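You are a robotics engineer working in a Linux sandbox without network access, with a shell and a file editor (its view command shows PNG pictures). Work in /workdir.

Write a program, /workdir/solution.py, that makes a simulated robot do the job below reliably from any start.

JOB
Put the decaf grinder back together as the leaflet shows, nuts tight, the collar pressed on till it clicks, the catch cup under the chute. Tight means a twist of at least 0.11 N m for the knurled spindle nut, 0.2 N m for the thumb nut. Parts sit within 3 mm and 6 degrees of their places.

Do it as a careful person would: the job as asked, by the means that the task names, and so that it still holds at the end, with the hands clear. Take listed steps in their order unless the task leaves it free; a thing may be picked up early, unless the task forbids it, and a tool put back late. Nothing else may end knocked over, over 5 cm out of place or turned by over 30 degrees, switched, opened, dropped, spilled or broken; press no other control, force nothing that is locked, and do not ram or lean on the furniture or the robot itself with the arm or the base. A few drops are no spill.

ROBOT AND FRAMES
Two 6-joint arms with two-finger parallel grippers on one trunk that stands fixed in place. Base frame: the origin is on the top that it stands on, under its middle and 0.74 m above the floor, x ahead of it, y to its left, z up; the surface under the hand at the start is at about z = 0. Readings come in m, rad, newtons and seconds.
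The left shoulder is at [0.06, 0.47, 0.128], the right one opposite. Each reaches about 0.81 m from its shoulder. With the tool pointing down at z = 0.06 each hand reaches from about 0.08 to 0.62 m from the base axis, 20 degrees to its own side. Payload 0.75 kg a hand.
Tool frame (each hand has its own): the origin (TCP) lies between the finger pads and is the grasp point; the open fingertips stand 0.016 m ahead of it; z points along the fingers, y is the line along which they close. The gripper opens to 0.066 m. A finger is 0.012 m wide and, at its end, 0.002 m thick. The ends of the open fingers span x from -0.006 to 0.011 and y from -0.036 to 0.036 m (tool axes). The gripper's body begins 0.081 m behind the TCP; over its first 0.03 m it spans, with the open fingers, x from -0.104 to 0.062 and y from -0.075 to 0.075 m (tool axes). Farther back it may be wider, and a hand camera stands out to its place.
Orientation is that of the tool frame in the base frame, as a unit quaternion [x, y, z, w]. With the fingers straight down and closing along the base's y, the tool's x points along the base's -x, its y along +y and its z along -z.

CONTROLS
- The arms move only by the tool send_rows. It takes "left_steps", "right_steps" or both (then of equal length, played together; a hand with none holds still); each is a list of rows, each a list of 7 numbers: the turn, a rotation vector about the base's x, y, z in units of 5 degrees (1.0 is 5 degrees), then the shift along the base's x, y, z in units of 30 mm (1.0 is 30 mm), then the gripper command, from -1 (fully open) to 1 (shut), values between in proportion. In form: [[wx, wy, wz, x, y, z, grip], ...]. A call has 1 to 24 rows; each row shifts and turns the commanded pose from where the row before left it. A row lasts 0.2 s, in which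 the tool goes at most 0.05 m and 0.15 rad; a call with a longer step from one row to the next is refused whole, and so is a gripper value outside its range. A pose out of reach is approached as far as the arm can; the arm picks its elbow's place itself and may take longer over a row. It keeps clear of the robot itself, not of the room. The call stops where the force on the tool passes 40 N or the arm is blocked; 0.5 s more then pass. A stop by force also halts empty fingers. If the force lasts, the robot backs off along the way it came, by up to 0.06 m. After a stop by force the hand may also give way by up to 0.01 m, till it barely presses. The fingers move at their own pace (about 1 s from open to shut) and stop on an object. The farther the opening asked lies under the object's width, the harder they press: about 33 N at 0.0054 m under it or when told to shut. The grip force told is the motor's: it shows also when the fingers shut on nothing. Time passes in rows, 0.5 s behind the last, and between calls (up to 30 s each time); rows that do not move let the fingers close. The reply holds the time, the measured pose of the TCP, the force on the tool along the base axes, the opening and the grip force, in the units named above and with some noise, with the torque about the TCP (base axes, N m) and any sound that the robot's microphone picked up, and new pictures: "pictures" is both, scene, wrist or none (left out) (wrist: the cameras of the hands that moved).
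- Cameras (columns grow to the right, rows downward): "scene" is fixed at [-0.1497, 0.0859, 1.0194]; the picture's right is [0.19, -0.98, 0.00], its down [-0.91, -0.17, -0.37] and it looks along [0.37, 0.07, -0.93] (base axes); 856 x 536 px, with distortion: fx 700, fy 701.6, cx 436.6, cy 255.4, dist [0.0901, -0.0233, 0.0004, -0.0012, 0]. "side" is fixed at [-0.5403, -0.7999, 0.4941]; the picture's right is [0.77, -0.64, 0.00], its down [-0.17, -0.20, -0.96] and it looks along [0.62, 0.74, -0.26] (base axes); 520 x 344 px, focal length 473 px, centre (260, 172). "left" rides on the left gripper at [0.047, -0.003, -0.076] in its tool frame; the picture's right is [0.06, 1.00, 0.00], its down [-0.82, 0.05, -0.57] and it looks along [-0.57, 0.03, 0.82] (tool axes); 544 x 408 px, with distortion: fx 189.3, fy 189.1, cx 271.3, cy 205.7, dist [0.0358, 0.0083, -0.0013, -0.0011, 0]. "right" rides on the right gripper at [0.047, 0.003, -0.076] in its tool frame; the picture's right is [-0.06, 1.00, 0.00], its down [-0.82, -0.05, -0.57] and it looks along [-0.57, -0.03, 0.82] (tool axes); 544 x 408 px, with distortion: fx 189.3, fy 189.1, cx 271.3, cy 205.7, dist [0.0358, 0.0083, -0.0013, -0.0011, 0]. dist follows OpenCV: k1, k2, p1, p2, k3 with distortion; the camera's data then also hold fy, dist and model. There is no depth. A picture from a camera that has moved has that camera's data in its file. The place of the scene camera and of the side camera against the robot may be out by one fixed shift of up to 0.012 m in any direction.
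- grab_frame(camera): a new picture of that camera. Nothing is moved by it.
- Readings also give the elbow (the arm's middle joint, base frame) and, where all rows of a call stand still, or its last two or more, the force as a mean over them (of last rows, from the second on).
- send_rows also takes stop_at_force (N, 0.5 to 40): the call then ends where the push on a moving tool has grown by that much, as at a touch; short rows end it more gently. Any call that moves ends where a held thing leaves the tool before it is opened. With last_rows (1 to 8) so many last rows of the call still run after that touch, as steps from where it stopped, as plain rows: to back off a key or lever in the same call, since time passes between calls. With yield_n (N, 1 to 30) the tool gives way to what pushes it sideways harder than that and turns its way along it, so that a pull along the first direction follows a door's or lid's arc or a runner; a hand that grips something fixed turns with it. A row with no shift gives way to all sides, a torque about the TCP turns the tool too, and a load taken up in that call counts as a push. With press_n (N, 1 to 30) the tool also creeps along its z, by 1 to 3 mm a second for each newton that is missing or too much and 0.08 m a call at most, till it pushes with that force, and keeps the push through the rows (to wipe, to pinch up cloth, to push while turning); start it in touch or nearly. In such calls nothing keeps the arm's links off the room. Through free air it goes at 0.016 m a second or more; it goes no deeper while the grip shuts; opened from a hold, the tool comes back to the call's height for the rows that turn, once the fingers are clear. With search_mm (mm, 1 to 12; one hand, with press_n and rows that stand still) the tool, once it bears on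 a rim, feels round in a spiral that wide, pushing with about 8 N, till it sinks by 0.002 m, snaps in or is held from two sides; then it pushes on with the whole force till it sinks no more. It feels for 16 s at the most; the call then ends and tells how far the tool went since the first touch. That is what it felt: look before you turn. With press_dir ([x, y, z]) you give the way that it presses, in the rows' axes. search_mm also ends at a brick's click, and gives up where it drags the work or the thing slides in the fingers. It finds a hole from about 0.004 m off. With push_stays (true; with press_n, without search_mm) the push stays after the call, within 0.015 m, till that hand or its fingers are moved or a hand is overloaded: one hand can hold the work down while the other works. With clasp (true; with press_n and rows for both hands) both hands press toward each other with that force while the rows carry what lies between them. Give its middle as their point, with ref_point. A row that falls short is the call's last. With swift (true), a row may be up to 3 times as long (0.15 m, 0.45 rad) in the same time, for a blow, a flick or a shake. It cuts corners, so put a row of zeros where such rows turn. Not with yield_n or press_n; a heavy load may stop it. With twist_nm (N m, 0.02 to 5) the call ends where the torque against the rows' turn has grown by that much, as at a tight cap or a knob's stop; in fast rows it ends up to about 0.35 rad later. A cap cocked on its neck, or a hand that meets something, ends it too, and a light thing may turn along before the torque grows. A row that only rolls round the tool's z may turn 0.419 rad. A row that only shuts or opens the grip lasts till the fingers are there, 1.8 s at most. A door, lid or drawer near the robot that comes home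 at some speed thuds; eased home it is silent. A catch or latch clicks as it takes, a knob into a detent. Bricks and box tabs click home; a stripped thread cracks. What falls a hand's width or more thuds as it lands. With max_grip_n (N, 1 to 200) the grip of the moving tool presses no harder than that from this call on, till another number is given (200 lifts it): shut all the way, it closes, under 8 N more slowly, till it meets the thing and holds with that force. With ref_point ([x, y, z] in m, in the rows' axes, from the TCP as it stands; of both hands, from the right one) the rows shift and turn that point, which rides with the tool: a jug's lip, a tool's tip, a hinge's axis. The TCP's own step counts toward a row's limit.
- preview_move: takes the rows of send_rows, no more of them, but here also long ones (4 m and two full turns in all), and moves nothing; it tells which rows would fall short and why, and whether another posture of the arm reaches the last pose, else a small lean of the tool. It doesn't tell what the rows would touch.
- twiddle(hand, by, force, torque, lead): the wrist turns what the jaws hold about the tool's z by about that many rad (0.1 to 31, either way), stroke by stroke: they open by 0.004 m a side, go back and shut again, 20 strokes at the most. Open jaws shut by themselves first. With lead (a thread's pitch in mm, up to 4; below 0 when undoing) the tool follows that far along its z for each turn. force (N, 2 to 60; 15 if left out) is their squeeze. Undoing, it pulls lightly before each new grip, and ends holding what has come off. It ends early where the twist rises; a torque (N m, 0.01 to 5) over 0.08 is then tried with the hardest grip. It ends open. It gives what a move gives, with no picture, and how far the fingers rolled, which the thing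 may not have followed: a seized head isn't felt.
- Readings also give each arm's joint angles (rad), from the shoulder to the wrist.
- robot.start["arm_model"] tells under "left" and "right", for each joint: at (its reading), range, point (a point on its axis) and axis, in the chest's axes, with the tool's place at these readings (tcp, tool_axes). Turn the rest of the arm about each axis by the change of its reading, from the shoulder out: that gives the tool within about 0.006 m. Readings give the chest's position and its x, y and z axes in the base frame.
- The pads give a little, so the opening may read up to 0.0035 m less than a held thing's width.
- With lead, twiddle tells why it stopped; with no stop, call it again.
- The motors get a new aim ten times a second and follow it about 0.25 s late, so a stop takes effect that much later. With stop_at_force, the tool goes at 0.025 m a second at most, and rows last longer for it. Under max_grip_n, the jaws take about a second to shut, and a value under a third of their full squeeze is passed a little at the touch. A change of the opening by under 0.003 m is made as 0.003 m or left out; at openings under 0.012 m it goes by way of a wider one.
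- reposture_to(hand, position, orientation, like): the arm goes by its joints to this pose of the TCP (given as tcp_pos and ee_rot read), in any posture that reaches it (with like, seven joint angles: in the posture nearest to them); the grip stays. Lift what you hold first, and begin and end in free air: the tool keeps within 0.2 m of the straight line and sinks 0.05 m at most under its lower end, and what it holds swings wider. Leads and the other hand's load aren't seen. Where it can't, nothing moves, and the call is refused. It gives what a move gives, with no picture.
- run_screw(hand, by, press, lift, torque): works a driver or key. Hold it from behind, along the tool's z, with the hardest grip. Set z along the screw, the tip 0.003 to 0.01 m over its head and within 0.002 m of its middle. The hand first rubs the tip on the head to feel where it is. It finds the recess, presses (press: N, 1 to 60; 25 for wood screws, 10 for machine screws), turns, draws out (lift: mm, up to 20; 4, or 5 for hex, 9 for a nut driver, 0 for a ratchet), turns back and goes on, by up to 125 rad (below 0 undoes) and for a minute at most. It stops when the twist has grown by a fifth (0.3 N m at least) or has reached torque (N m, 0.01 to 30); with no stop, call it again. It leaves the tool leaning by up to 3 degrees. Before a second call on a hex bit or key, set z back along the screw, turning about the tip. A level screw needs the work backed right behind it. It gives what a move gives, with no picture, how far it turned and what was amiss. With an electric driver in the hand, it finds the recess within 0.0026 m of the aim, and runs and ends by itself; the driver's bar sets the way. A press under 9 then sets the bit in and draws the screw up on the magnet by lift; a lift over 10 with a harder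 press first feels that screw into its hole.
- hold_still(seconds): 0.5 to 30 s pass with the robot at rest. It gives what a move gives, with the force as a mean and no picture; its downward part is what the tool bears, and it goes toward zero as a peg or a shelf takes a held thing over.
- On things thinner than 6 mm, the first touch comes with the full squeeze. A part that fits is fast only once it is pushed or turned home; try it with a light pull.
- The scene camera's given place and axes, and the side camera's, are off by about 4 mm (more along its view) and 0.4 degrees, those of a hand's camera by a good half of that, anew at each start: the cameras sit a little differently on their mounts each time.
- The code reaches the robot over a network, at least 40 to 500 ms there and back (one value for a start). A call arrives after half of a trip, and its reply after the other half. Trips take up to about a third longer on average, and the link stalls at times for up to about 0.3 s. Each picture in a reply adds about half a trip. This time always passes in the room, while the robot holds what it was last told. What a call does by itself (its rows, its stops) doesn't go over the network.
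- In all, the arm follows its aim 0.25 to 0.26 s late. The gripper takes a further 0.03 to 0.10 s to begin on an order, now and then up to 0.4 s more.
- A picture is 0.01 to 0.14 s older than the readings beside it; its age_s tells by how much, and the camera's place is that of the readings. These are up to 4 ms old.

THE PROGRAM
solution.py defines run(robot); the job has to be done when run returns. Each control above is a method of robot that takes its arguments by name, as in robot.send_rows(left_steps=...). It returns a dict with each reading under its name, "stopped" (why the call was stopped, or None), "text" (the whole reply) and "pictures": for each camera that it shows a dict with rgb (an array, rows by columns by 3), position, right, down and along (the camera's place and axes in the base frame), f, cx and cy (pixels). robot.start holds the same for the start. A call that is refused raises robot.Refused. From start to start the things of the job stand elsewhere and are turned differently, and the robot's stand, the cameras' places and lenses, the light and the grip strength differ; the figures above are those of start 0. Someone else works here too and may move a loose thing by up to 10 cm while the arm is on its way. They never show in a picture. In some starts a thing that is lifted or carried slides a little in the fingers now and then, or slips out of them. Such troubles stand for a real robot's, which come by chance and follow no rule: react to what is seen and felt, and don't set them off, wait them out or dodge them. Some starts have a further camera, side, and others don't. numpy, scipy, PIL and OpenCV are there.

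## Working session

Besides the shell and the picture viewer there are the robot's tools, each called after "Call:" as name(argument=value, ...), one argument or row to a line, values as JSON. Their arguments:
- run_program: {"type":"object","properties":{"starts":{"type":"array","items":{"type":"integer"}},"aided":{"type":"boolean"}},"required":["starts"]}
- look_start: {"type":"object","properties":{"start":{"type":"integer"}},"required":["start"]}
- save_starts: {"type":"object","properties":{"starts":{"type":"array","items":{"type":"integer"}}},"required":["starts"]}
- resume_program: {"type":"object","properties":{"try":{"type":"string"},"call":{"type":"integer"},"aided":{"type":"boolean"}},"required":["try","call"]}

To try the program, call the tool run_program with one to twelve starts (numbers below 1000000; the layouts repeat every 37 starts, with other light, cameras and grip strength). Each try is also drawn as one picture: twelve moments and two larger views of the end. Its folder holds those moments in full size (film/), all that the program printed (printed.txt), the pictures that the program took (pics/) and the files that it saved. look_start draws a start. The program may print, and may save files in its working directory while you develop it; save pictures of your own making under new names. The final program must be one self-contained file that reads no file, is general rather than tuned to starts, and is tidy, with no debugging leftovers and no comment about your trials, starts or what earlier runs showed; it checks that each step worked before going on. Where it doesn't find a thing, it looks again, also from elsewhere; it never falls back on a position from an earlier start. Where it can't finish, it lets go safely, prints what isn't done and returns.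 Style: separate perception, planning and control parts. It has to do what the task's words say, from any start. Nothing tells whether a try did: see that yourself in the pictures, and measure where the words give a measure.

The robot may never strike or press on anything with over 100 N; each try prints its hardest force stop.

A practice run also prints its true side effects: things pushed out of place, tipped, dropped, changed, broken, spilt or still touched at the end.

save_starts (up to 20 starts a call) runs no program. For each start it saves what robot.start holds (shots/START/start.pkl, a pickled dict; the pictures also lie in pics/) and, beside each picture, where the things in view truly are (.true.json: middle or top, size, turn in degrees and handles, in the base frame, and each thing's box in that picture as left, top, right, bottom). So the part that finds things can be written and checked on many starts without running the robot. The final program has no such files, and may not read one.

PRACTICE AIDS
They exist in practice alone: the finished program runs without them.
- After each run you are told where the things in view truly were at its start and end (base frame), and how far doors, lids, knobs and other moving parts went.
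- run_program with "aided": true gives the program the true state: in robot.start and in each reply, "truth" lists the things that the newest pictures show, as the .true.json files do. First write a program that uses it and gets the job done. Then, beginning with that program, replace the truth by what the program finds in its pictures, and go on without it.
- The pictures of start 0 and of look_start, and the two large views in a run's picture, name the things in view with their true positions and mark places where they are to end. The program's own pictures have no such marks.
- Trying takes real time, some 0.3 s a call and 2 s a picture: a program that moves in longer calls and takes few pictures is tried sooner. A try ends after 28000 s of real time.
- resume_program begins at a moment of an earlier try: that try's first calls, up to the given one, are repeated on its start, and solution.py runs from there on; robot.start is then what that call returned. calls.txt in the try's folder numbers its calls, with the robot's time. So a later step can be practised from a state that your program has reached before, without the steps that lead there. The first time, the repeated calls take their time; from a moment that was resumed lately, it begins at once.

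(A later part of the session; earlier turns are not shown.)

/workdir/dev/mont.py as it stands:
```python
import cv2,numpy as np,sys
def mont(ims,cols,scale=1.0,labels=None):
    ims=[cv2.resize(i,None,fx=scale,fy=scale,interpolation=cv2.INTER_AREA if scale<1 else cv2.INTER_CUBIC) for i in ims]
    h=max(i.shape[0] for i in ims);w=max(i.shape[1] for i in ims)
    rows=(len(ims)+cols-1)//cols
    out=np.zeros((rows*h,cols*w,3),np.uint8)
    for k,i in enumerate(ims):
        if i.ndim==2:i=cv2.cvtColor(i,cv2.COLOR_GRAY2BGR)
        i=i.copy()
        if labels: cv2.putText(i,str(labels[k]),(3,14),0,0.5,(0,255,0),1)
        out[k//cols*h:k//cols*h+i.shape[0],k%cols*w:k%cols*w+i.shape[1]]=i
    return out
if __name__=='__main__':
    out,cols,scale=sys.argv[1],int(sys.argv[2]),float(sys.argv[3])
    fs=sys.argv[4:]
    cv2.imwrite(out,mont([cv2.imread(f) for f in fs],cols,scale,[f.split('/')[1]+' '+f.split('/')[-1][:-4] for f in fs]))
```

View /workdir/dev/v/a.png

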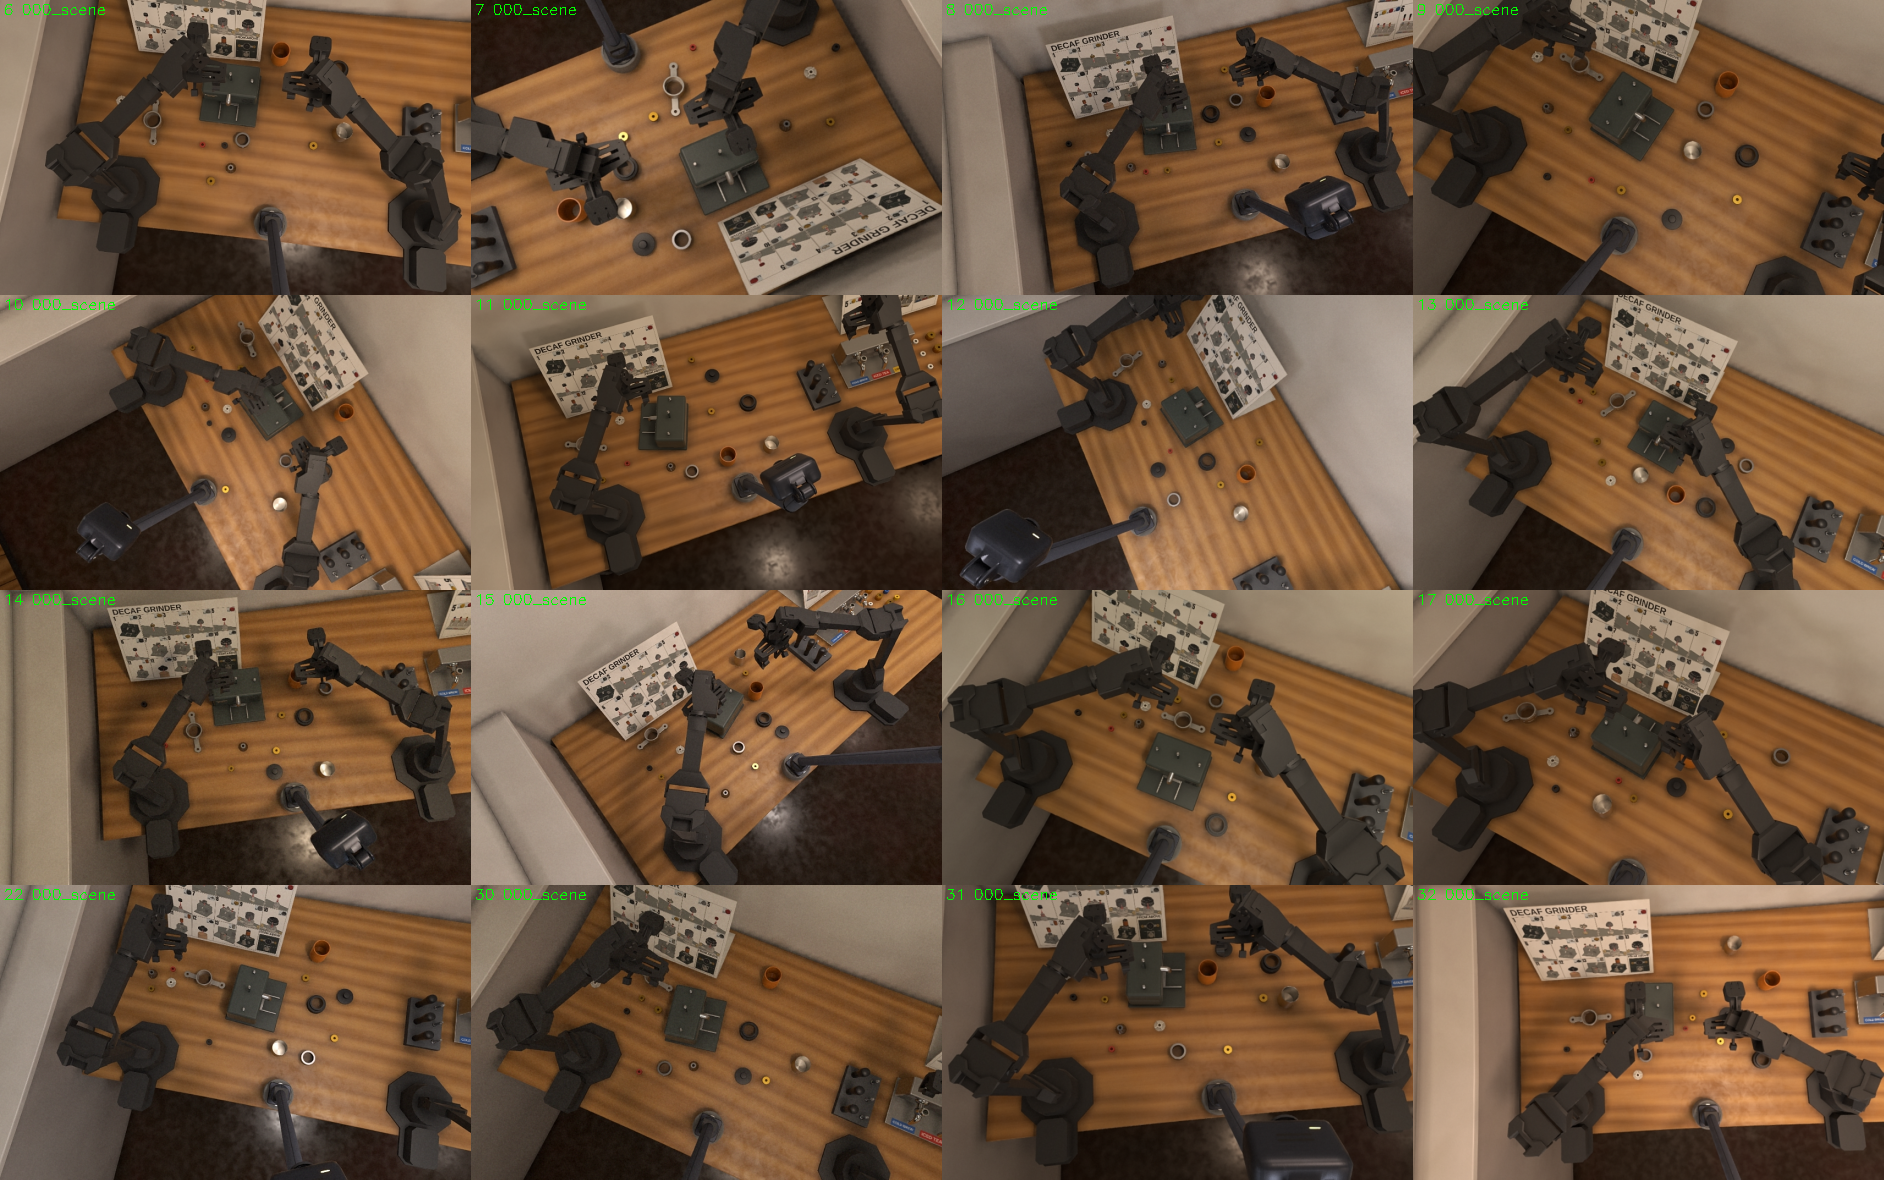

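```bash
cd /workdir; cat > dev/xlib.py <<'E'
import numpy as np, cv2, pickle, time, os
from scipy.spatial.transform import Rotation as Rot
DOWN=np.array([[-1,0,0],[0,1,0],[0,0,-1.]])
def Rz(a): return Rot.from_rotvec([0,0,a]).as_matrix()
def Ry(a): return Rot.from_rotvec([0,a,0]).as_matrix()
def Rx(a): return Rot.from_rotvec([a,0,0]).as_matrix()
class X:
    def __init__(s,robot):
        s.r=robot; s.last=robot.start; s.grip={'left':-1,'right':-1}; s.n=0; s.log=[]
        s.cmd={h:s.pose(h) for h in('left','right')}
    def pose(s,h): return np.array(s.last[h+'_tcp_pos']),Rot.from_quat(s.last[h+'_ee_rot']).as_matrix()
    def move(s,h,p,R=None,step=0.04,still=0,base='cmd',**kw):
        p0,R0=s.cmd[h] if base=='cmd' else s.pose(h)
        if R is None:R=R0
        dp=np.array(p)-p0; w=Rot.from_matrix(R@R0.T).as_rotvec()
        n=int(max(1,np.ceil(np.linalg.norm(dp)/step),np.ceil(np.linalg.norm(w)/0.12)))
        rows=[list(w/n/np.radians(5))+list(dp/n/0.03)+[s.grip[h]]]*n+[[0]*6+[s.grip[h]]]*still
        for i in range(0,len(rows),24):
            s.last=s.r.send_rows(**{h+'_steps':[list(map(float,r)) for r in rows[i:i+24]]},pictures='none',**kw)
            if s.last['stopped']: print('STOP',s.last['stopped']);break
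        s.cmd[h]=(np.array(p),R)
        q,Q=s.pose(h)
        print(h,'t',s.last['t'],'cmd',np.round(p,4),'err mm',np.round((q-p)*1000,1),'deg',np.round(np.degrees(Rot.from_matrix(Q@R.T).as_rotvec()),2),'F',s.last[h+'_wrist_force'],s.last[h+'_joint angles'])
    def pic(s,c):
        r=s.r.grab_frame(camera=c); s.log.append(r); return r
E
cat > dev/e1.py <<'E'
def run(robot):
    x=X(robot)
    print([m for m in dir(robot) if not m.startswith('_')], os.getcwd())
    r=x.pic('left'); print(r['text'], r.keys())
    for (cx,cy,cz,pit) in [(0.37,0.284,0.33,35),(0.44,0.40,0.30,35),(0.44,0.284,0.30,35),(0.44,0.17,0.30,35),(0.40,0.17,0.24,35),(0.40,0.284,0.22,35),(0.40,0.40,0.22,35),(0.37,0.40,0.15,35)]:
        R=Ry(-np.radians(pit))@DOWN
        p=np.array([cx,cy,cz])-R@np.array([0.047,0,-0.076])
        x.move('left',p,R,still=2)
        x.pic('left')
    print(x.last['text'])
E
cat dev/xlib.py dev/e1.py > solution.py
```

```text
(no output)
```

Call:
run_program(
  starts=[0],
  aided=true,
)

```text
start 0: the program ran to its end; ended at 15 s after 17 calls; force stops 0; side effects: none; picture: runs/003_start0/film.png
truly, at the start (base frame, m): grinder motor middle [0.324, 0.17, 0.078], turned -90.0 degrees; brass bearing middle [0.136, 0.265, 0.004], turned 5.0 degrees; sweeper middle [0.182, 0.249, 0.005], turned 85.0 degrees; cone burr middle [0.268, 0.407, 0.01], turned 144.0 degrees; red bush middle [0.441, 0.303, 0.005], turned -165.0 degrees; burr housing middle [0.357, 0.524, 0.017], turned -1.0 degrees; ring burr middle [0.306, -0.034, 0.014], turned -81.0 degrees; bean hopper middle [0.339, -0.202, 0.038], turned -71.0 degrees; knobbed lid middle [0.155, 0.011, 0.014], turned 133.0 degrees; catch cup middle [0.16, 0.108, 0.029], turned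 67.0 degrees; knurled spindle nut middle [0.148, 0.356, 0.006], turned -105.0 degrees; thumb nut middle [0.385, 0.299, 0.007], turned 158.0 degrees; thumb nut middle [0.16, -0.089, 0.007], turned 51.0 degrees; grind collar middle [0.437, -0.084, 0.015], turned -80.0 degrees; grinder leaflet middle [0.575, 0.284, 0.133], turned -90.0 degrees
truly, at the end (base frame, m): grinder motor middle [0.324, 0.17, 0.078], turned -90.0 degrees; brass bearing middle [0.136, 0.265, 0.004], turned 5.0 degrees; sweeper middle [0.182, 0.249, 0.005], turned 85.0 degrees; cone burr middle [0.268, 0.407, 0.01], turned 144.0 degrees; red bush middle [0.441, 0.303, 0.005], turned -165.0 degrees; burr housing middle [0.357, 0.524, 0.017], turned -1.0 degrees; ring burr middle [0.306, -0.034, 0.014], turned -81.0 degrees; bean hopper middle [0.339, -0.202, 0.038], turned -71.0 degrees; knobbed lid middle [0.155, 0.011, 0.014], turned 133.0 degrees; catch cup middle [0.16, 0.108, 0.029], turned 67.0 degrees; knurled spindle nut middle [0.148, 0.356, 0.006], turned -105.0 degrees; thumb nut middle [0.385, 0.299, 0.007], turned 158.0 degrees; thumb nut middle [0.16, -0.089, 0.007], turned 51.0 degrees; grind collar middle [0.437, -0.084, 0.015], turned -80.0 degrees; grinder leaflet middle [0.575, 0.284, 0.133], turned -90.0 degrees
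['Refused', 'start'] /workdir/runs/003_start0
taken dict_keys(['stopped', 'text', 'taken', 'truth', 'pictures'])
left t 2.4 cmd [0.4521 0.284  0.2947] err mm [-2.9 -0.4  2.8] deg [-0.41 -0.02 -0.61] F [0.0, -0.7, 4.2] [0.59, -0.091, 0.0, 1.566, -0.346, 1.157, 0.639]
left t 4.4 cmd [0.5221 0.4    0.2647] err mm [-4.2 -0.1 -2.3] deg [-0.37  0.56 -0.36] F [-6.6, 0.3, -1.8] [0.195, -0.026, 0.0, 1.604, -0.124, 0.974, 0.23]
left t 6.2 cmd [0.5221 0.284  0.2647] err mm [-1.7  2.  -3. ] deg [-0.12  0.34 -0.4 ] F [-9.0, 5.7, -5.5] [0.485, 0.11, 0.0, 1.442, -0.3, 1.059, 0.553]
left t 8.0 cmd [0.5221 0.17   0.2647] err mm [-0.8  1.6 -5.4] deg [ 0.03  0.45 -0.47] F [-9.0, 9.4, -6.3] [0.707, 0.354, 0.0, 1.101, -0.398, 1.229, 0.745]
left t 9.6 cmd [0.4821 0.17   0.2047] err mm [  0.2   0.2 -17.8] deg [ 1.16  1.54 -0.24] F [9.2, -8.2, 1.5] [0.77, 0.274, 0.0, 1.454, -0.478, 1.033, 0.927]
left t 11.4 cmd [0.4821 0.284  0.1847] err mm [  0.   -0.8 -13.2] deg [ 0.58  1.28 -0.3 ] F [8.7, -6.5, 1.9] [0.543, 0.056, 0.0, 1.806, -0.415, 0.808, 0.752]
left t 13.2 cmd [0.4821 0.4    0.1847] err mm [ -0.8   0.4 -10.3] deg [-0.12  1.39 -0.4 ] F [9.1, -4.0, 1.4] [0.218, -0.089, 0.0, 1.969, -0.182, 0.695, 0.316]
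left t 14.8 cmd [0.4521 0.4    0.1147] err mm [-2.7  1.5 -4.9] deg [-0.04  1.03 -0.25] F [8.0, -1.5, 0.6] [0.239, -0.098, 0.0, 2.218, -0.297, 0.457, 0.464]
t: 14.8
left_tcp_pos: [0.4494, 0.4015, 0.1098]
left_ee_rot: [0.002, 0.956, -0.001, 0.292]
left_wrist_force: [8.0, -1.5, 0.6]
left_mean force: [7.25, -1.07, 0.37]
left_wrist_torque: [0.04, 0.28, 0.11]
left_opening: 0.066
left_grip_force: 0.3
left_joint angles: [0.239, -0.098, 0.0, 2.218, -0.297, 0.457, 0.464]
left_elbow: [0.0891, 0.463, 0.4319]
right_tcp_pos: [0.2897, -0.0146, 0.2507]
right_ee_rot: [0.0, 1.0, -0.006, -0.002]
right_wrist_force: [-0.2, 0.2, 0.6]
right_mean force: [0.04, -0.18, 0.47]
right_wrist_torque: [-0.04, 0.08, 0.01]
right_opening: 0.066
right_grip_force: 0.0
right_joint angles: [1.105, 0.782, 0.0, 0.258, -0.002, 2.112, 1.103]
right_elbow: [0.174, -0.2432, 0.299]
left joints allow a turn about the tool's z of: [3.491, -2.618]
chest position: [-0.0001, 0.0001, 0.1279]
chest axes: [[1.0, 0.0, 0.0], [0.0, 1.0, 0.0], [0.0, 0.0, 1.0]]
```

```bash
cd /workdir; ls -R runs/003_start0; cat runs/003_start0/calls.txt | head; cat runs/003_start0/pics/003_left.json; python3 dev/mont.py dev/v/a.png 3 1 runs/003_start0/pics/*_left.png
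```

```text
runs/003_start0:
calls.txt
film
film.png
pics
printed.txt
solution.py

runs/003_start0/film:
00_0s.png
01_0s.png
02_6s.png
03_6s.png
04_6s.png
05_6s.png
06_11s.png
07_11s.png
08_11s.png
09_11s.png
10_15s.png
11_15s.png

runs/003_start0/pics:
000_left.json
000_left.png
000_right.json
000_right.png
000_scene.json
000_scene.png
000_side.json
000_side.png
001_left.json
001_left.png
003_left.json
003_left.png
005_left.json
005_left.png
008_left.json
008_left.png
010_left.json
010_left.png
012_left.json
012_left.png
015_left.json
015_left.png
017_left.json
017_left.png
019_left.json
019_left.png
1 0.1 s grab_frame
2 2.4 s send_rows
3 2.5 s grab_frame
4 4.4 s send_rows
5 4.5 s grab_frame
6 6.2 s send_rows
7 6.3 s grab_frame
8 8.0 s send_rows
9 8.1 s grab_frame
10 9.6 s send_rows
{"position": [0.3669, 0.2822, 0.3321], "right": [-0.0373, 0.9984, -0.0411], "down": [0.3396, 0.0514, 0.9392], "along": [0.9398, 0.0211, -0.3411], "f": 189.3, "cx": 271.3, "cy": 205.7, "fy": 189.1, "dist": [0.0358, 0.0083, -0.0013, -0.0011, 0], "model": "radial", "age_s": 0.026}
```

View /workdir/dev/v/a.png

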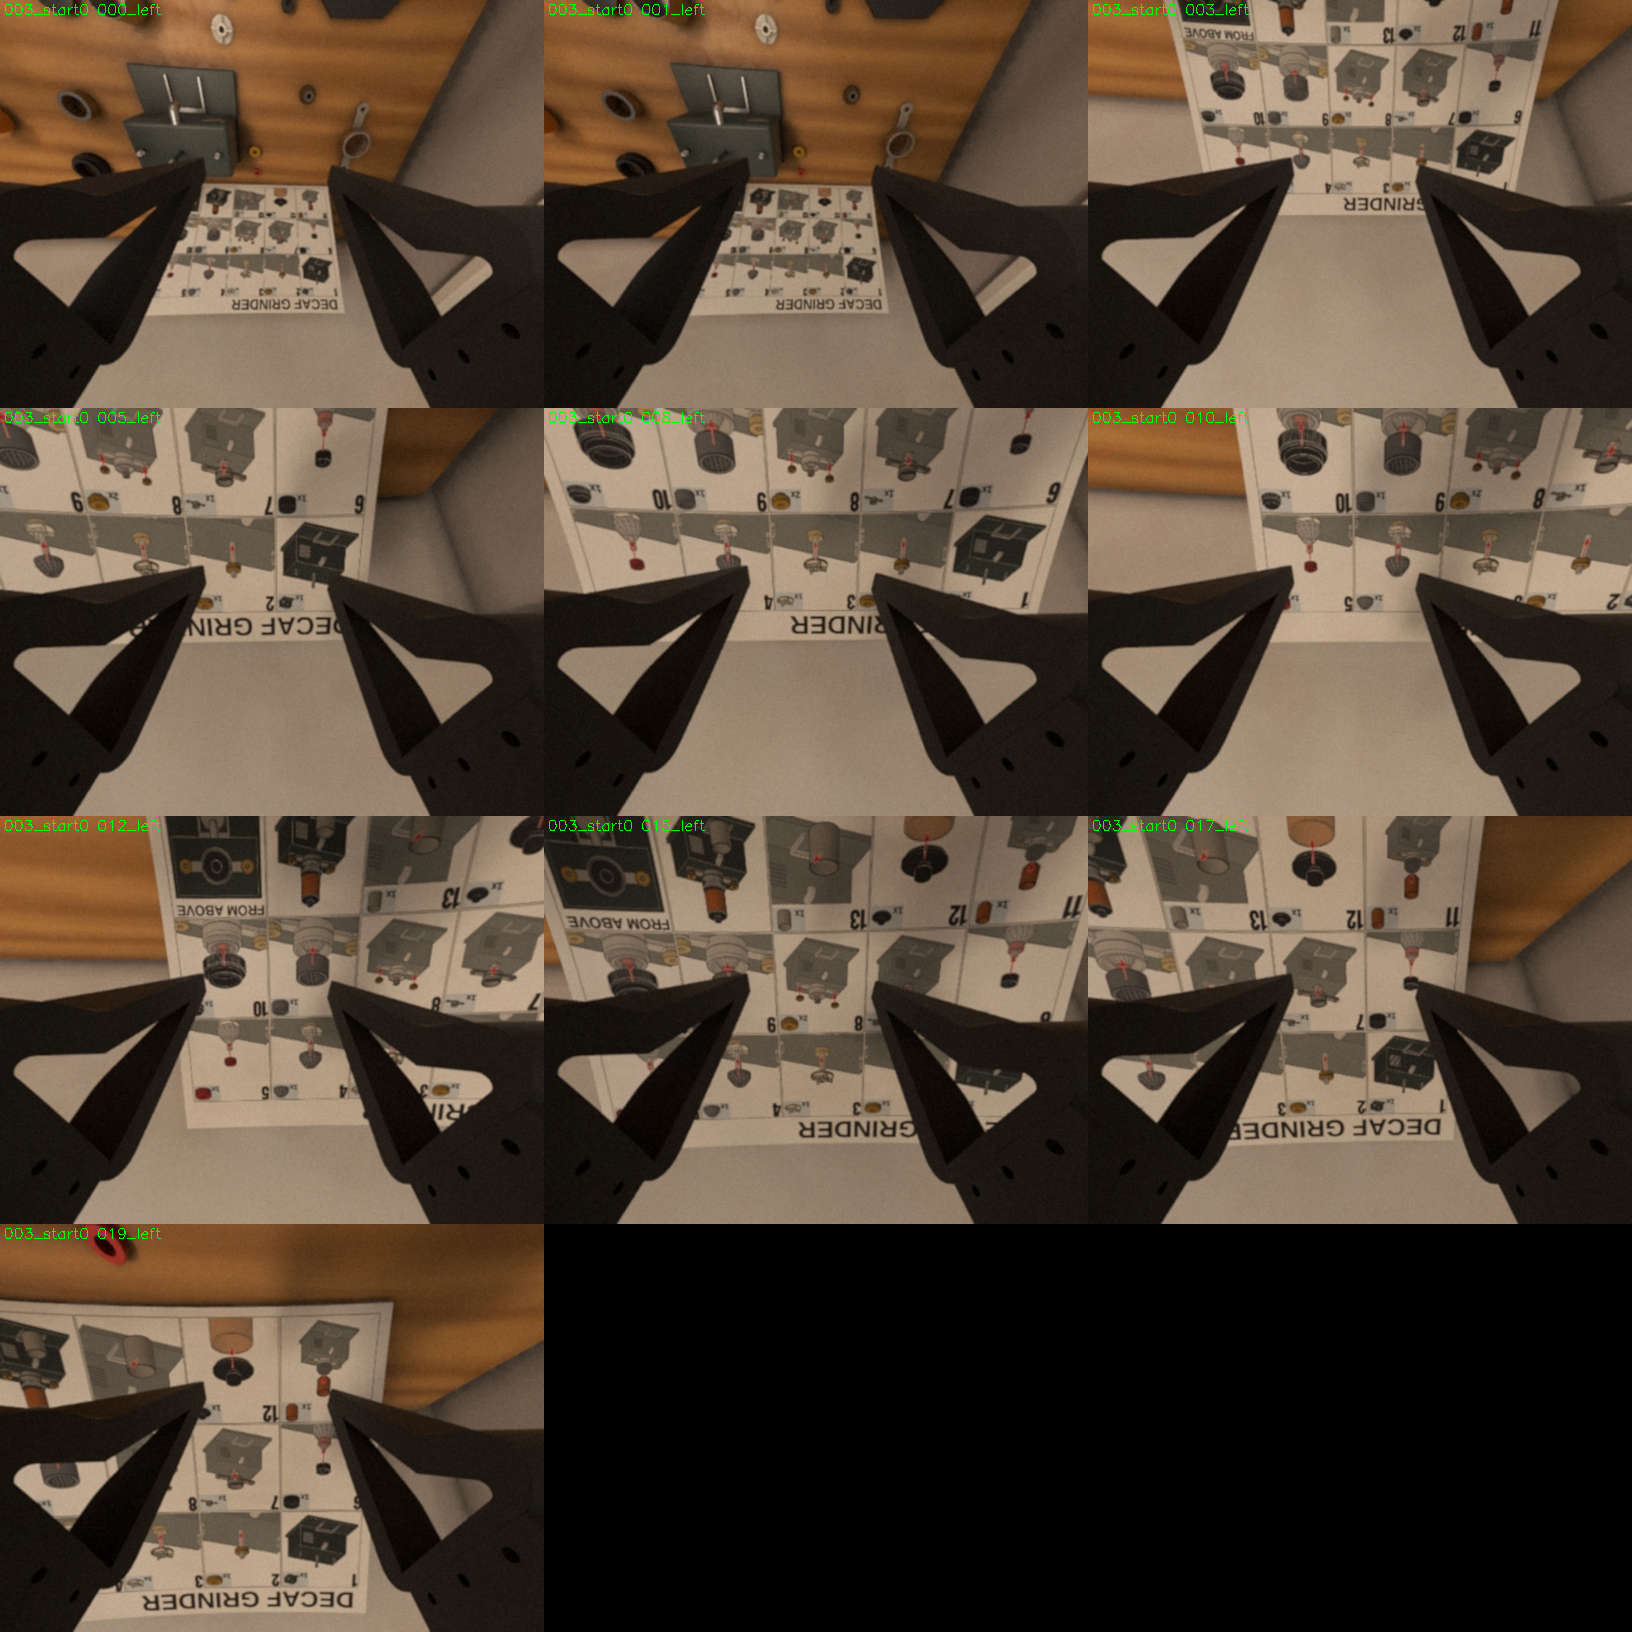

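View /workdir/runs/003_start0/film.png

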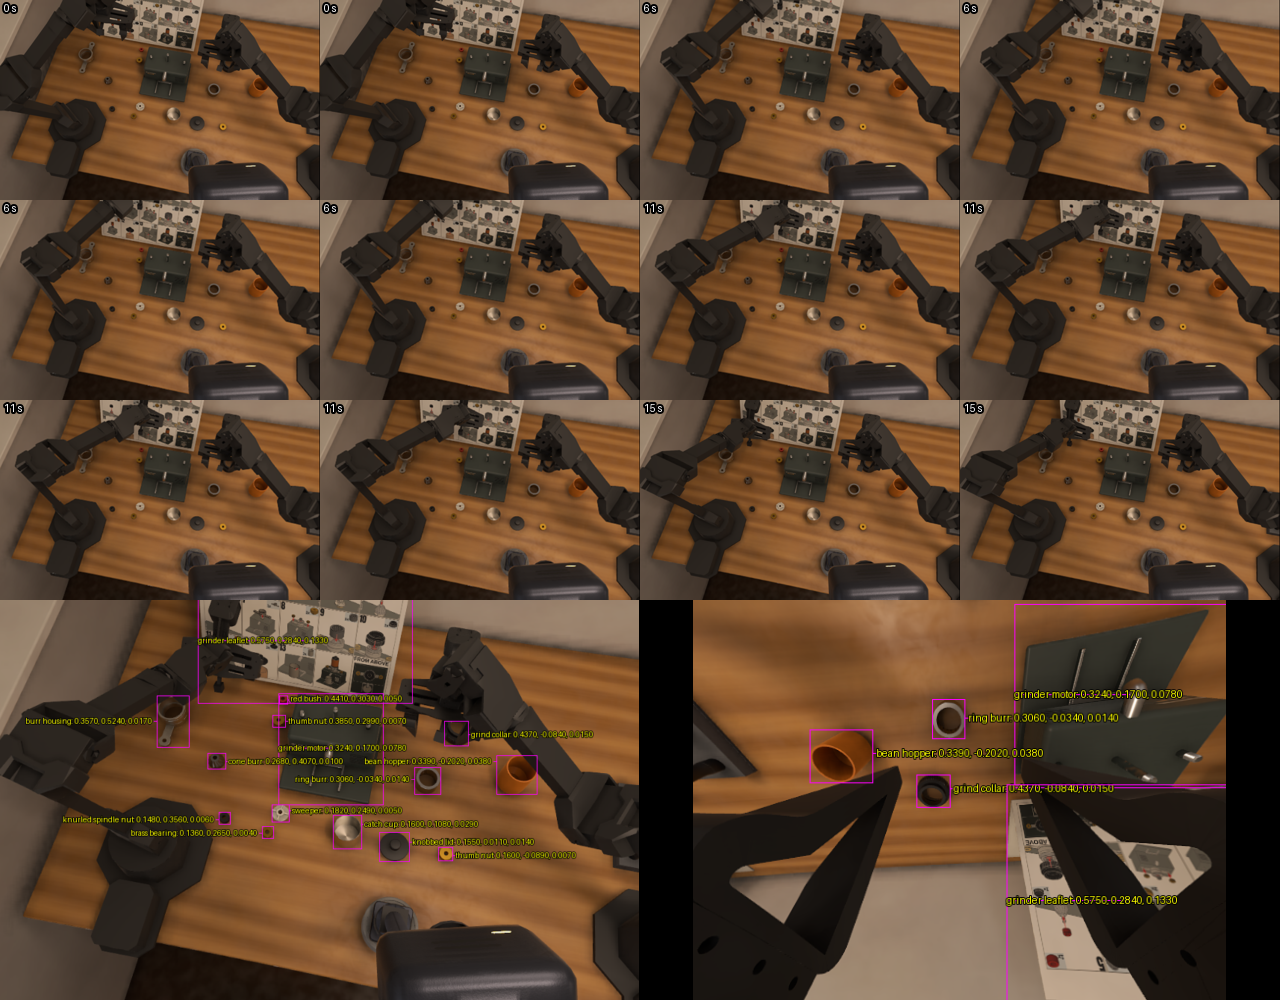

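```bash
cd /workdir; python3 - <<'E'
import cv2,sys
sys.path.insert(0,'dev')
from mont import mont
ims=[cv2.rotate(cv2.imread(f'runs/003_start0/pics/{n:03d}_left.png')[:220],cv2.ROTATE_180) for n in (5,10,12,17)]
cv2.imwrite('dev/v/a.png',mont([cv2.convertScaleAbs(i,alpha=1.4) for i in ims],1,2.2))
E
```

```text
(no output)
```

View /workdir/dev/v/a.png

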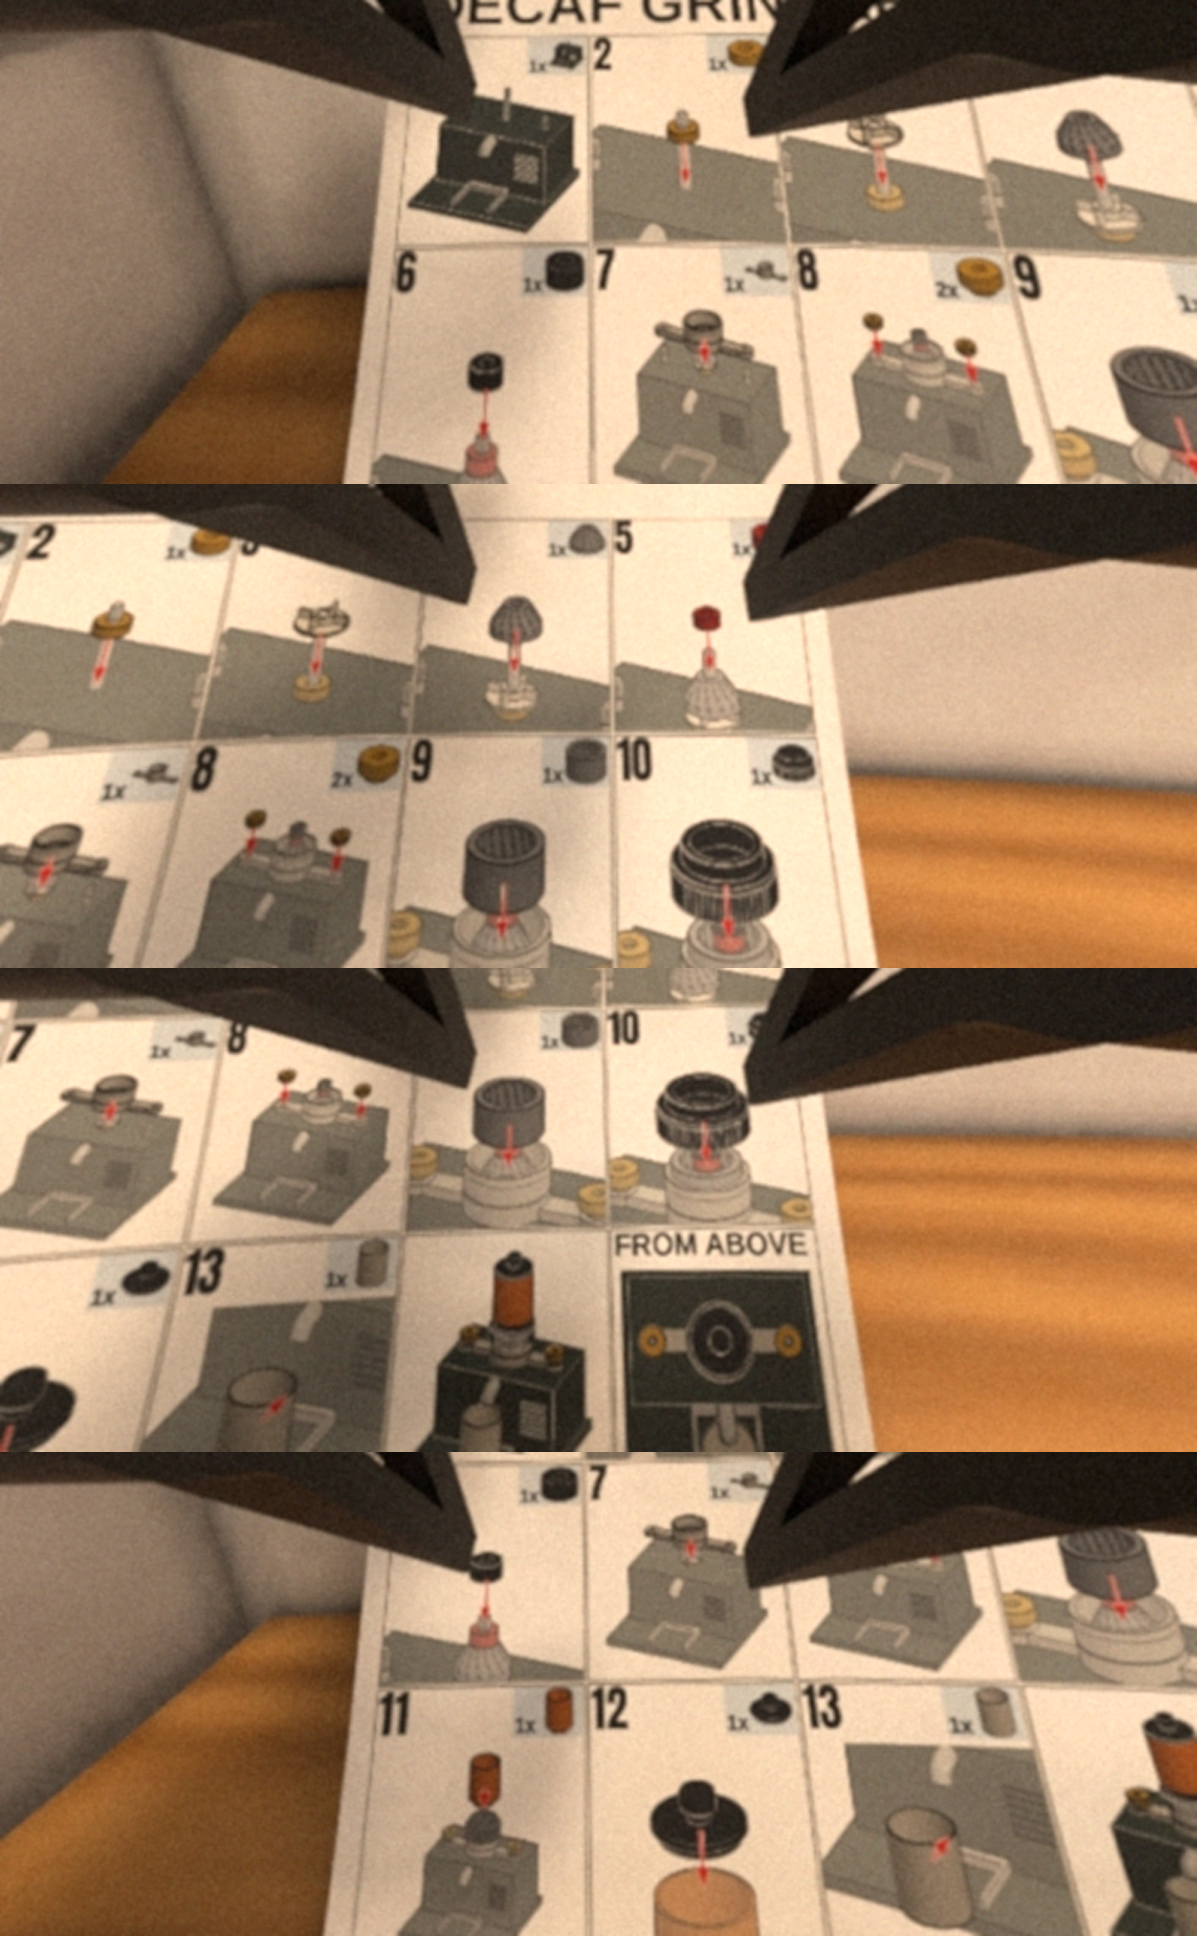

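```bash
cd /workdir; cat > dev/geo.py <<'E'
import numpy as np, cv2, json, pickle
def load(path):
    c=json.load(open(path+'.json')); c['rgb']=cv2.imread(path+'.png')[:,:,::-1]; return c
def KD(c):
    return np.array([[c['f'],0,c['cx']],[0,c.get('fy',c['f']),c['cy']],[0,0,1.]]),np.array(c.get('dist',[0]*5),float)
def RT(c):
    R=np.array([c['right'],c['down'],c['along']],float).T
    u,_,v=np.linalg.svd(R); return u@v,np.array(c['position'],float)
def proj(c,P,R=None,t=None):
    if R is None: R,t=RT(c)
    q=(np.asarray(P,float)-t)@R
    x=q[...,0]/q[...,2];y=q[...,1]/q[...,2]
    k1,k2,p1,p2,k3=c.get('dist',[0]*5)
    r2=x*x+y*y; g=1+r2*(k1+r2*(k2+r2*k3))
    return np.stack([c['f']*(x*g+2*p1*x*y+p2*(r2+2*x*x))+c['cx'],c.get('fy',c['f'])*(y*g+p1*(r2+2*y*y)+2*p2*x*y)+c['cy']],-1)
def things(s):
    import glob
    th={}
    for f in glob.glob(f'/workdir/shots/{s}/pics/*.true.json'):
        for t in json.load(open(f))['things']: th[(t['name'],tuple(t['centre']))]=t
    return list(th.values())
E
python3 - <<'E'
import sys; sys.path.insert(0,'/workdir/dev')
from geo import *; from mont import mont
ims=[];lab=[]
for s in range(40):
    l=[t for t in things(s) if 'leaflet' in t['name']]
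    if not l: continue
    l=l[0]; c=load(f'/workdir/shots/{s}/pics/000_scene')
    a=np.radians(l['yaw']); ex=np.array([np.cos(a),np.sin(a),0]); ey=np.array([-np.sin(a),np.cos(a),0])
    u,v=np.meshgrid(np.linspace(-.215,.215,300),np.linspace(1,0,210))
    P=np.array(l['centre'])*[1,1,0]+u[...,None]*ex+(-0.0965+v[...,None]*0.152)*ey+v[...,None]*[0,0,0.265]
    m=proj(c,P).astype(np.float32)
    ims.append(cv2.remap(c['rgb'][:,:,::-1].copy(),m[...,0],m[...,1],cv2.INTER_CUBIC));lab.append(s)
cv2.imwrite('/workdir/dev/v/a.png',mont(ims[:24],6,1,lab))
E
cat > dev/e2.py <<'E'
def run(robot):
    x=X(robot)
    T={}
    for t in robot.start['truth']: T.setdefault(t['name'],t)
    rec=[]
    def shot(h,tag):
        r=x.pic(h); p=dict(r['pictures'][h]); 
        rec.append(dict(tag=tag,hand=h,pic=p,truth=r['truth'],read={k:v for k,v in x.last.items() if k not in('pictures','truth')},cmd=x.cmd[h]))
    x.move('right',[0.3,-0.25,0.2],DOWN)
    for h,names in(('left',['brass bearing','sweeper','knurled spindle nut','cone burr','burr housing','thumb nut','red bush']),('right',['ring burr','grind collar','bean hopper','knobbed lid'])):
        for n in names:
            c=np.array(T[n]['centre']); top=T[n]['foot_top_z'][1]
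            x.move(h,[x.cmd[h][0][0],x.cmd[h][0][1],0.2])
            yaw=0 if n not in('thumb nut','red bush') else -np.pi/2
            R=Rz(yaw)@DOWN; f=Rz(yaw)@np.array([1,0,0])
            x.move(h,c*[1,1,0]+[0,0,0.2],R,still=2); shot(h,n)
            x.move(h,c*[1,1,0]+[0,0,top+0.035],R,still=2); shot(h,n)
            x.move(h,c*[1,1,0]+[0,0,top+0.035]+f*0.035,R,still=2); shot(h,n)
        x.move(h,[x.cmd[h][0][0],x.cmd[h][0][1],0.22])
        if h=='left':
            for yaw in (0,-45,-90,-135,45,90):
                R=Rz(np.radians(yaw))@DOWN
                x.move(h,[0.36,0.17,0.25],R,still=2); shot(h,'motor')
                x.move(h,[0.36,0.17,0.19],R,still=2); shot(h,'motor')
            x.move(h,[0.16,0.108,0.22],DOWN,still=2); shot(h,'cup')
            x.move(h,[0.16,0.108,0.10],DOWN,still=2); shot(h,'cup')
            x.move(h,[0.16,0.108,0.22],DOWN,still=2)
            x.move(h,[0.2,0.25,0.25],Ry(-0.6)@DOWN,still=2); shot(h,'motor')
            x.move(h,[0.22,0.25,0.12],Ry(-0.6)@DOWN,still=2); shot(h,'motor')
            x.move(h,[0.22,0.25,0.25],DOWN,still=2)
            x.move(h,[0.3,0.55,0.25],DOWN,still=2)
    x.move('right',[0.25,-0.45,0.25],DOWN)
    x.pic('scene')
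    pickle.dump(dict(rec=rec,start=robot.start),open('rec.pkl','wb'))
E
cat dev/xlib.py dev/e2.py > solution.py
```

```text
(no output)
```

Call:
run_program(
  starts=[0],
  aided=true,
)

```text
start 0: the program ran to its end; ended at 132 s after 118 calls; force stops 0; side effects: none; picture: runs/004_start0/film.png
truly, at the start (base frame, m): grinder motor middle [0.324, 0.17, 0.078], turned -90.0 degrees; brass bearing middle [0.136, 0.265, 0.004], turned 5.0 degrees; sweeper middle [0.182, 0.249, 0.005], turned 85.0 degrees; cone burr middle [0.268, 0.407, 0.01], turned 144.0 degrees; red bush middle [0.441, 0.303, 0.005], turned -165.0 degrees; burr housing middle [0.357, 0.524, 0.017], turned -1.0 degrees; ring burr middle [0.306, -0.034, 0.014], turned -81.0 degrees; bean hopper middle [0.339, -0.202, 0.038], turned -71.0 degrees; knobbed lid middle [0.155, 0.011, 0.014], turned 133.0 degrees; catch cup middle [0.16, 0.108, 0.029], turned 67.0 degrees; knurled spindle nut middle [0.148, 0.356, 0.006], turned -105.0 degrees; thumb nut middle [0.385, 0.299, 0.007], turned 158.0 degrees; thumb nut middle [0.16, -0.089, 0.007], turned 51.0 degrees; grind collar middle [0.437, -0.084, 0.015], turned -80.0 degrees; grinder leaflet middle [0.575, 0.284, 0.133], turned -90.0 degrees
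truly, at the end (base frame, m): grinder motor middle [0.324, 0.17, 0.078], turned -90.0 degrees; brass bearing middle [0.136, 0.265, 0.004], turned 5.0 degrees; sweeper middle [0.182, 0.249, 0.005], turned 85.0 degrees; cone burr middle [0.268, 0.407, 0.01], turned 144.0 degrees; red bush middle [0.441, 0.303, 0.005], turned -165.0 degrees; burr housing middle [0.357, 0.524, 0.017], turned -1.0 degrees; ring burr middle [0.306, -0.034, 0.014], turned -81.0 degrees; bean hopper middle [0.339, -0.202, 0.038], turned -71.0 degrees; knobbed lid middle [0.155, 0.011, 0.014], turned 133.0 degrees; catch cup middle [0.16, 0.108, 0.029], turned 67.0 degrees; knurled spindle nut middle [0.148, 0.356, 0.006], turned -105.0 degrees; thumb nut middle [0.385, 0.299, 0.007], turned 158.0 degrees; thumb nut middle [0.16, -0.089, 0.007], turned 51.0 degrees; grind collar middle [0.437, -0.084, 0.015], turned -80.0 degrees; tap handle middle [0.225, -0.43, 0.07], turned 90.0 degrees; tap handle middle [0.285, -0.43, 0.07], turned 90.0 degrees
 [ 0.306 -0.034  0.063] err mm [-2.6 -2.1  9.5] deg [ 1.03 -0.11 -0.11] F [1.1, 1.7, 3.3] [1.056, 0.541, 0.0, 1.306, 0.007, 1.278, 1.056]
right t 106.2 cmd [ 0.341 -0.034  0.063] err mm [-4.3 -4.2  5.7] deg [ 0.69  0.   -0.23] F [-7.0, -10.7, -1.3] [0.998, 0.606, 0.0, 1.208, 0.007, 1.316, 1.0]
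right t 107.8 cmd [ 0.341 -0.034  0.2  ] err mm [-2.1 -2.6  3.4] deg [ 0.8  -0.11 -0.23] F [-9.6, -15.0, -6.3] [0.997, 0.604, 0.0, 0.757, 0.007, 1.768, 1.002]
right t 109.4 cmd [ 0.437 -0.084  0.2  ] err mm [-2.2 -1.7  4.3] deg [ 0.69  0.   -0.34] F [-14.1, -12.9, -6.4] [0.794, 0.787, 0.0, 0.419, 0.01, 1.927, 0.801]
right t 111.4 cmd [ 0.437 -0.084  0.065] err mm [-5.2 -4.9 -9. ] deg [-0.34  1.15 -0.23] F [10.8, 10.3, 0.9] [0.794, 0.717, 0.0, 1.052, 0.01, 1.393, 0.796]
right t 112.8 cmd [ 0.472 -0.084  0.065] err mm [-4.2 -2.5  4.7] deg [ 0.69  0.11 -0.23] F [-13.6, -13.8, -1.8] [0.75, 0.815, 0.0, 0.824, 0.01, 1.496, 0.754]
right t 114.2 cmd [ 0.472 -0.084  0.2  ] err mm [ -2.6  -1.8 -40.1] deg [ 0.8   0.   -0.23] F [-5.9, -4.8, 0.1] [0.75, 0.953, 0.0, 0.255, 0.01, 1.925, 0.756]
right t 116.4 cmd [ 0.339 -0.202  0.2  ] err mm [ -1.1  -2.1 -45.9] deg [-0.23  1.03 -0.11] F [8.3, 7.9, 0.7] [0.757, 0.12, 0.0, 1.669, 0.01, 1.368, 0.757]
right t 118.2 cmd [ 0.339 -0.202  0.11 ] err mm [ -2.4  -2.7 -32.2] deg [ 1.26 -0.46 -0.23] F [0.4, 0.6, 4.5] [0.759, 0.178, 0.0, 1.862, 0.012, 1.084, 0.756]
right t 119.6 cmd [ 0.374 -0.202  0.11 ] err mm [ -5.8  -3.1 -36. ] deg [ 0.92 -0.23 -0.23] F [-7.7, -6.0, -1.0] [0.705, 0.253, 0.0, 1.765, 0.01, 1.11, 0.703]
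right t 121.0 cmd [ 0.374 -0.202  0.2  ] err mm [ -4.1  -2.3 -51.1] deg [-0.34  1.26 -0.11] F [1.9, -0.1, -5.5] [0.703, 0.202, 0.0, 1.574, 0.01, 1.386, 0.703]
right t 123.7 cmd [0.155 0.011 0.2  ] err mm [ -3.2  -4.3 -37.8] deg [ 0.57 -0.34 -0.11] F [-2.6, -14.6, -3.8] [1.382, 0.447, 0.0, 1.159, -0.005, 1.524, 1.384]
right t 125.7 cmd [0.155 0.011 0.063] err mm [ -4.   -3.4 -34.5] deg [ 0.92 -0.46  0.  ] F [0.0, 1.0, 3.3] [1.386, 0.557, 0.0, 1.436, -0.005, 1.133, 1.386]
right t 127.1 cmd [0.19  0.011 0.063] err mm [ -5.2  -6.7 -38.3] deg [ 0.57 -0.46 -0.23] F [-3.1, -11.7, 0.3] [1.316, 0.578, 0.0, 1.412, -0.005, 1.14, 1.321]
right t 128.7 cmd [0.19  0.011 0.22 ] err mm [ -2.6  -2.4 -59.8] deg [-1.6   0.   -0.23] F [0.0, -0.4, -6.1] [1.314, 0.52, 0.0, 1.047, -0.007, 1.602, 1.316]
right t 131.7 cmd [ 0.25 -0.45  0.25] err mm [ -0.4  -0.4 -36.8] deg [1.03 0.23 0.11] F [6.1, 0.3, 0.1] [0.084, -0.56, 0.0, 2.135, 0.019, 1.571, 0.082]
```

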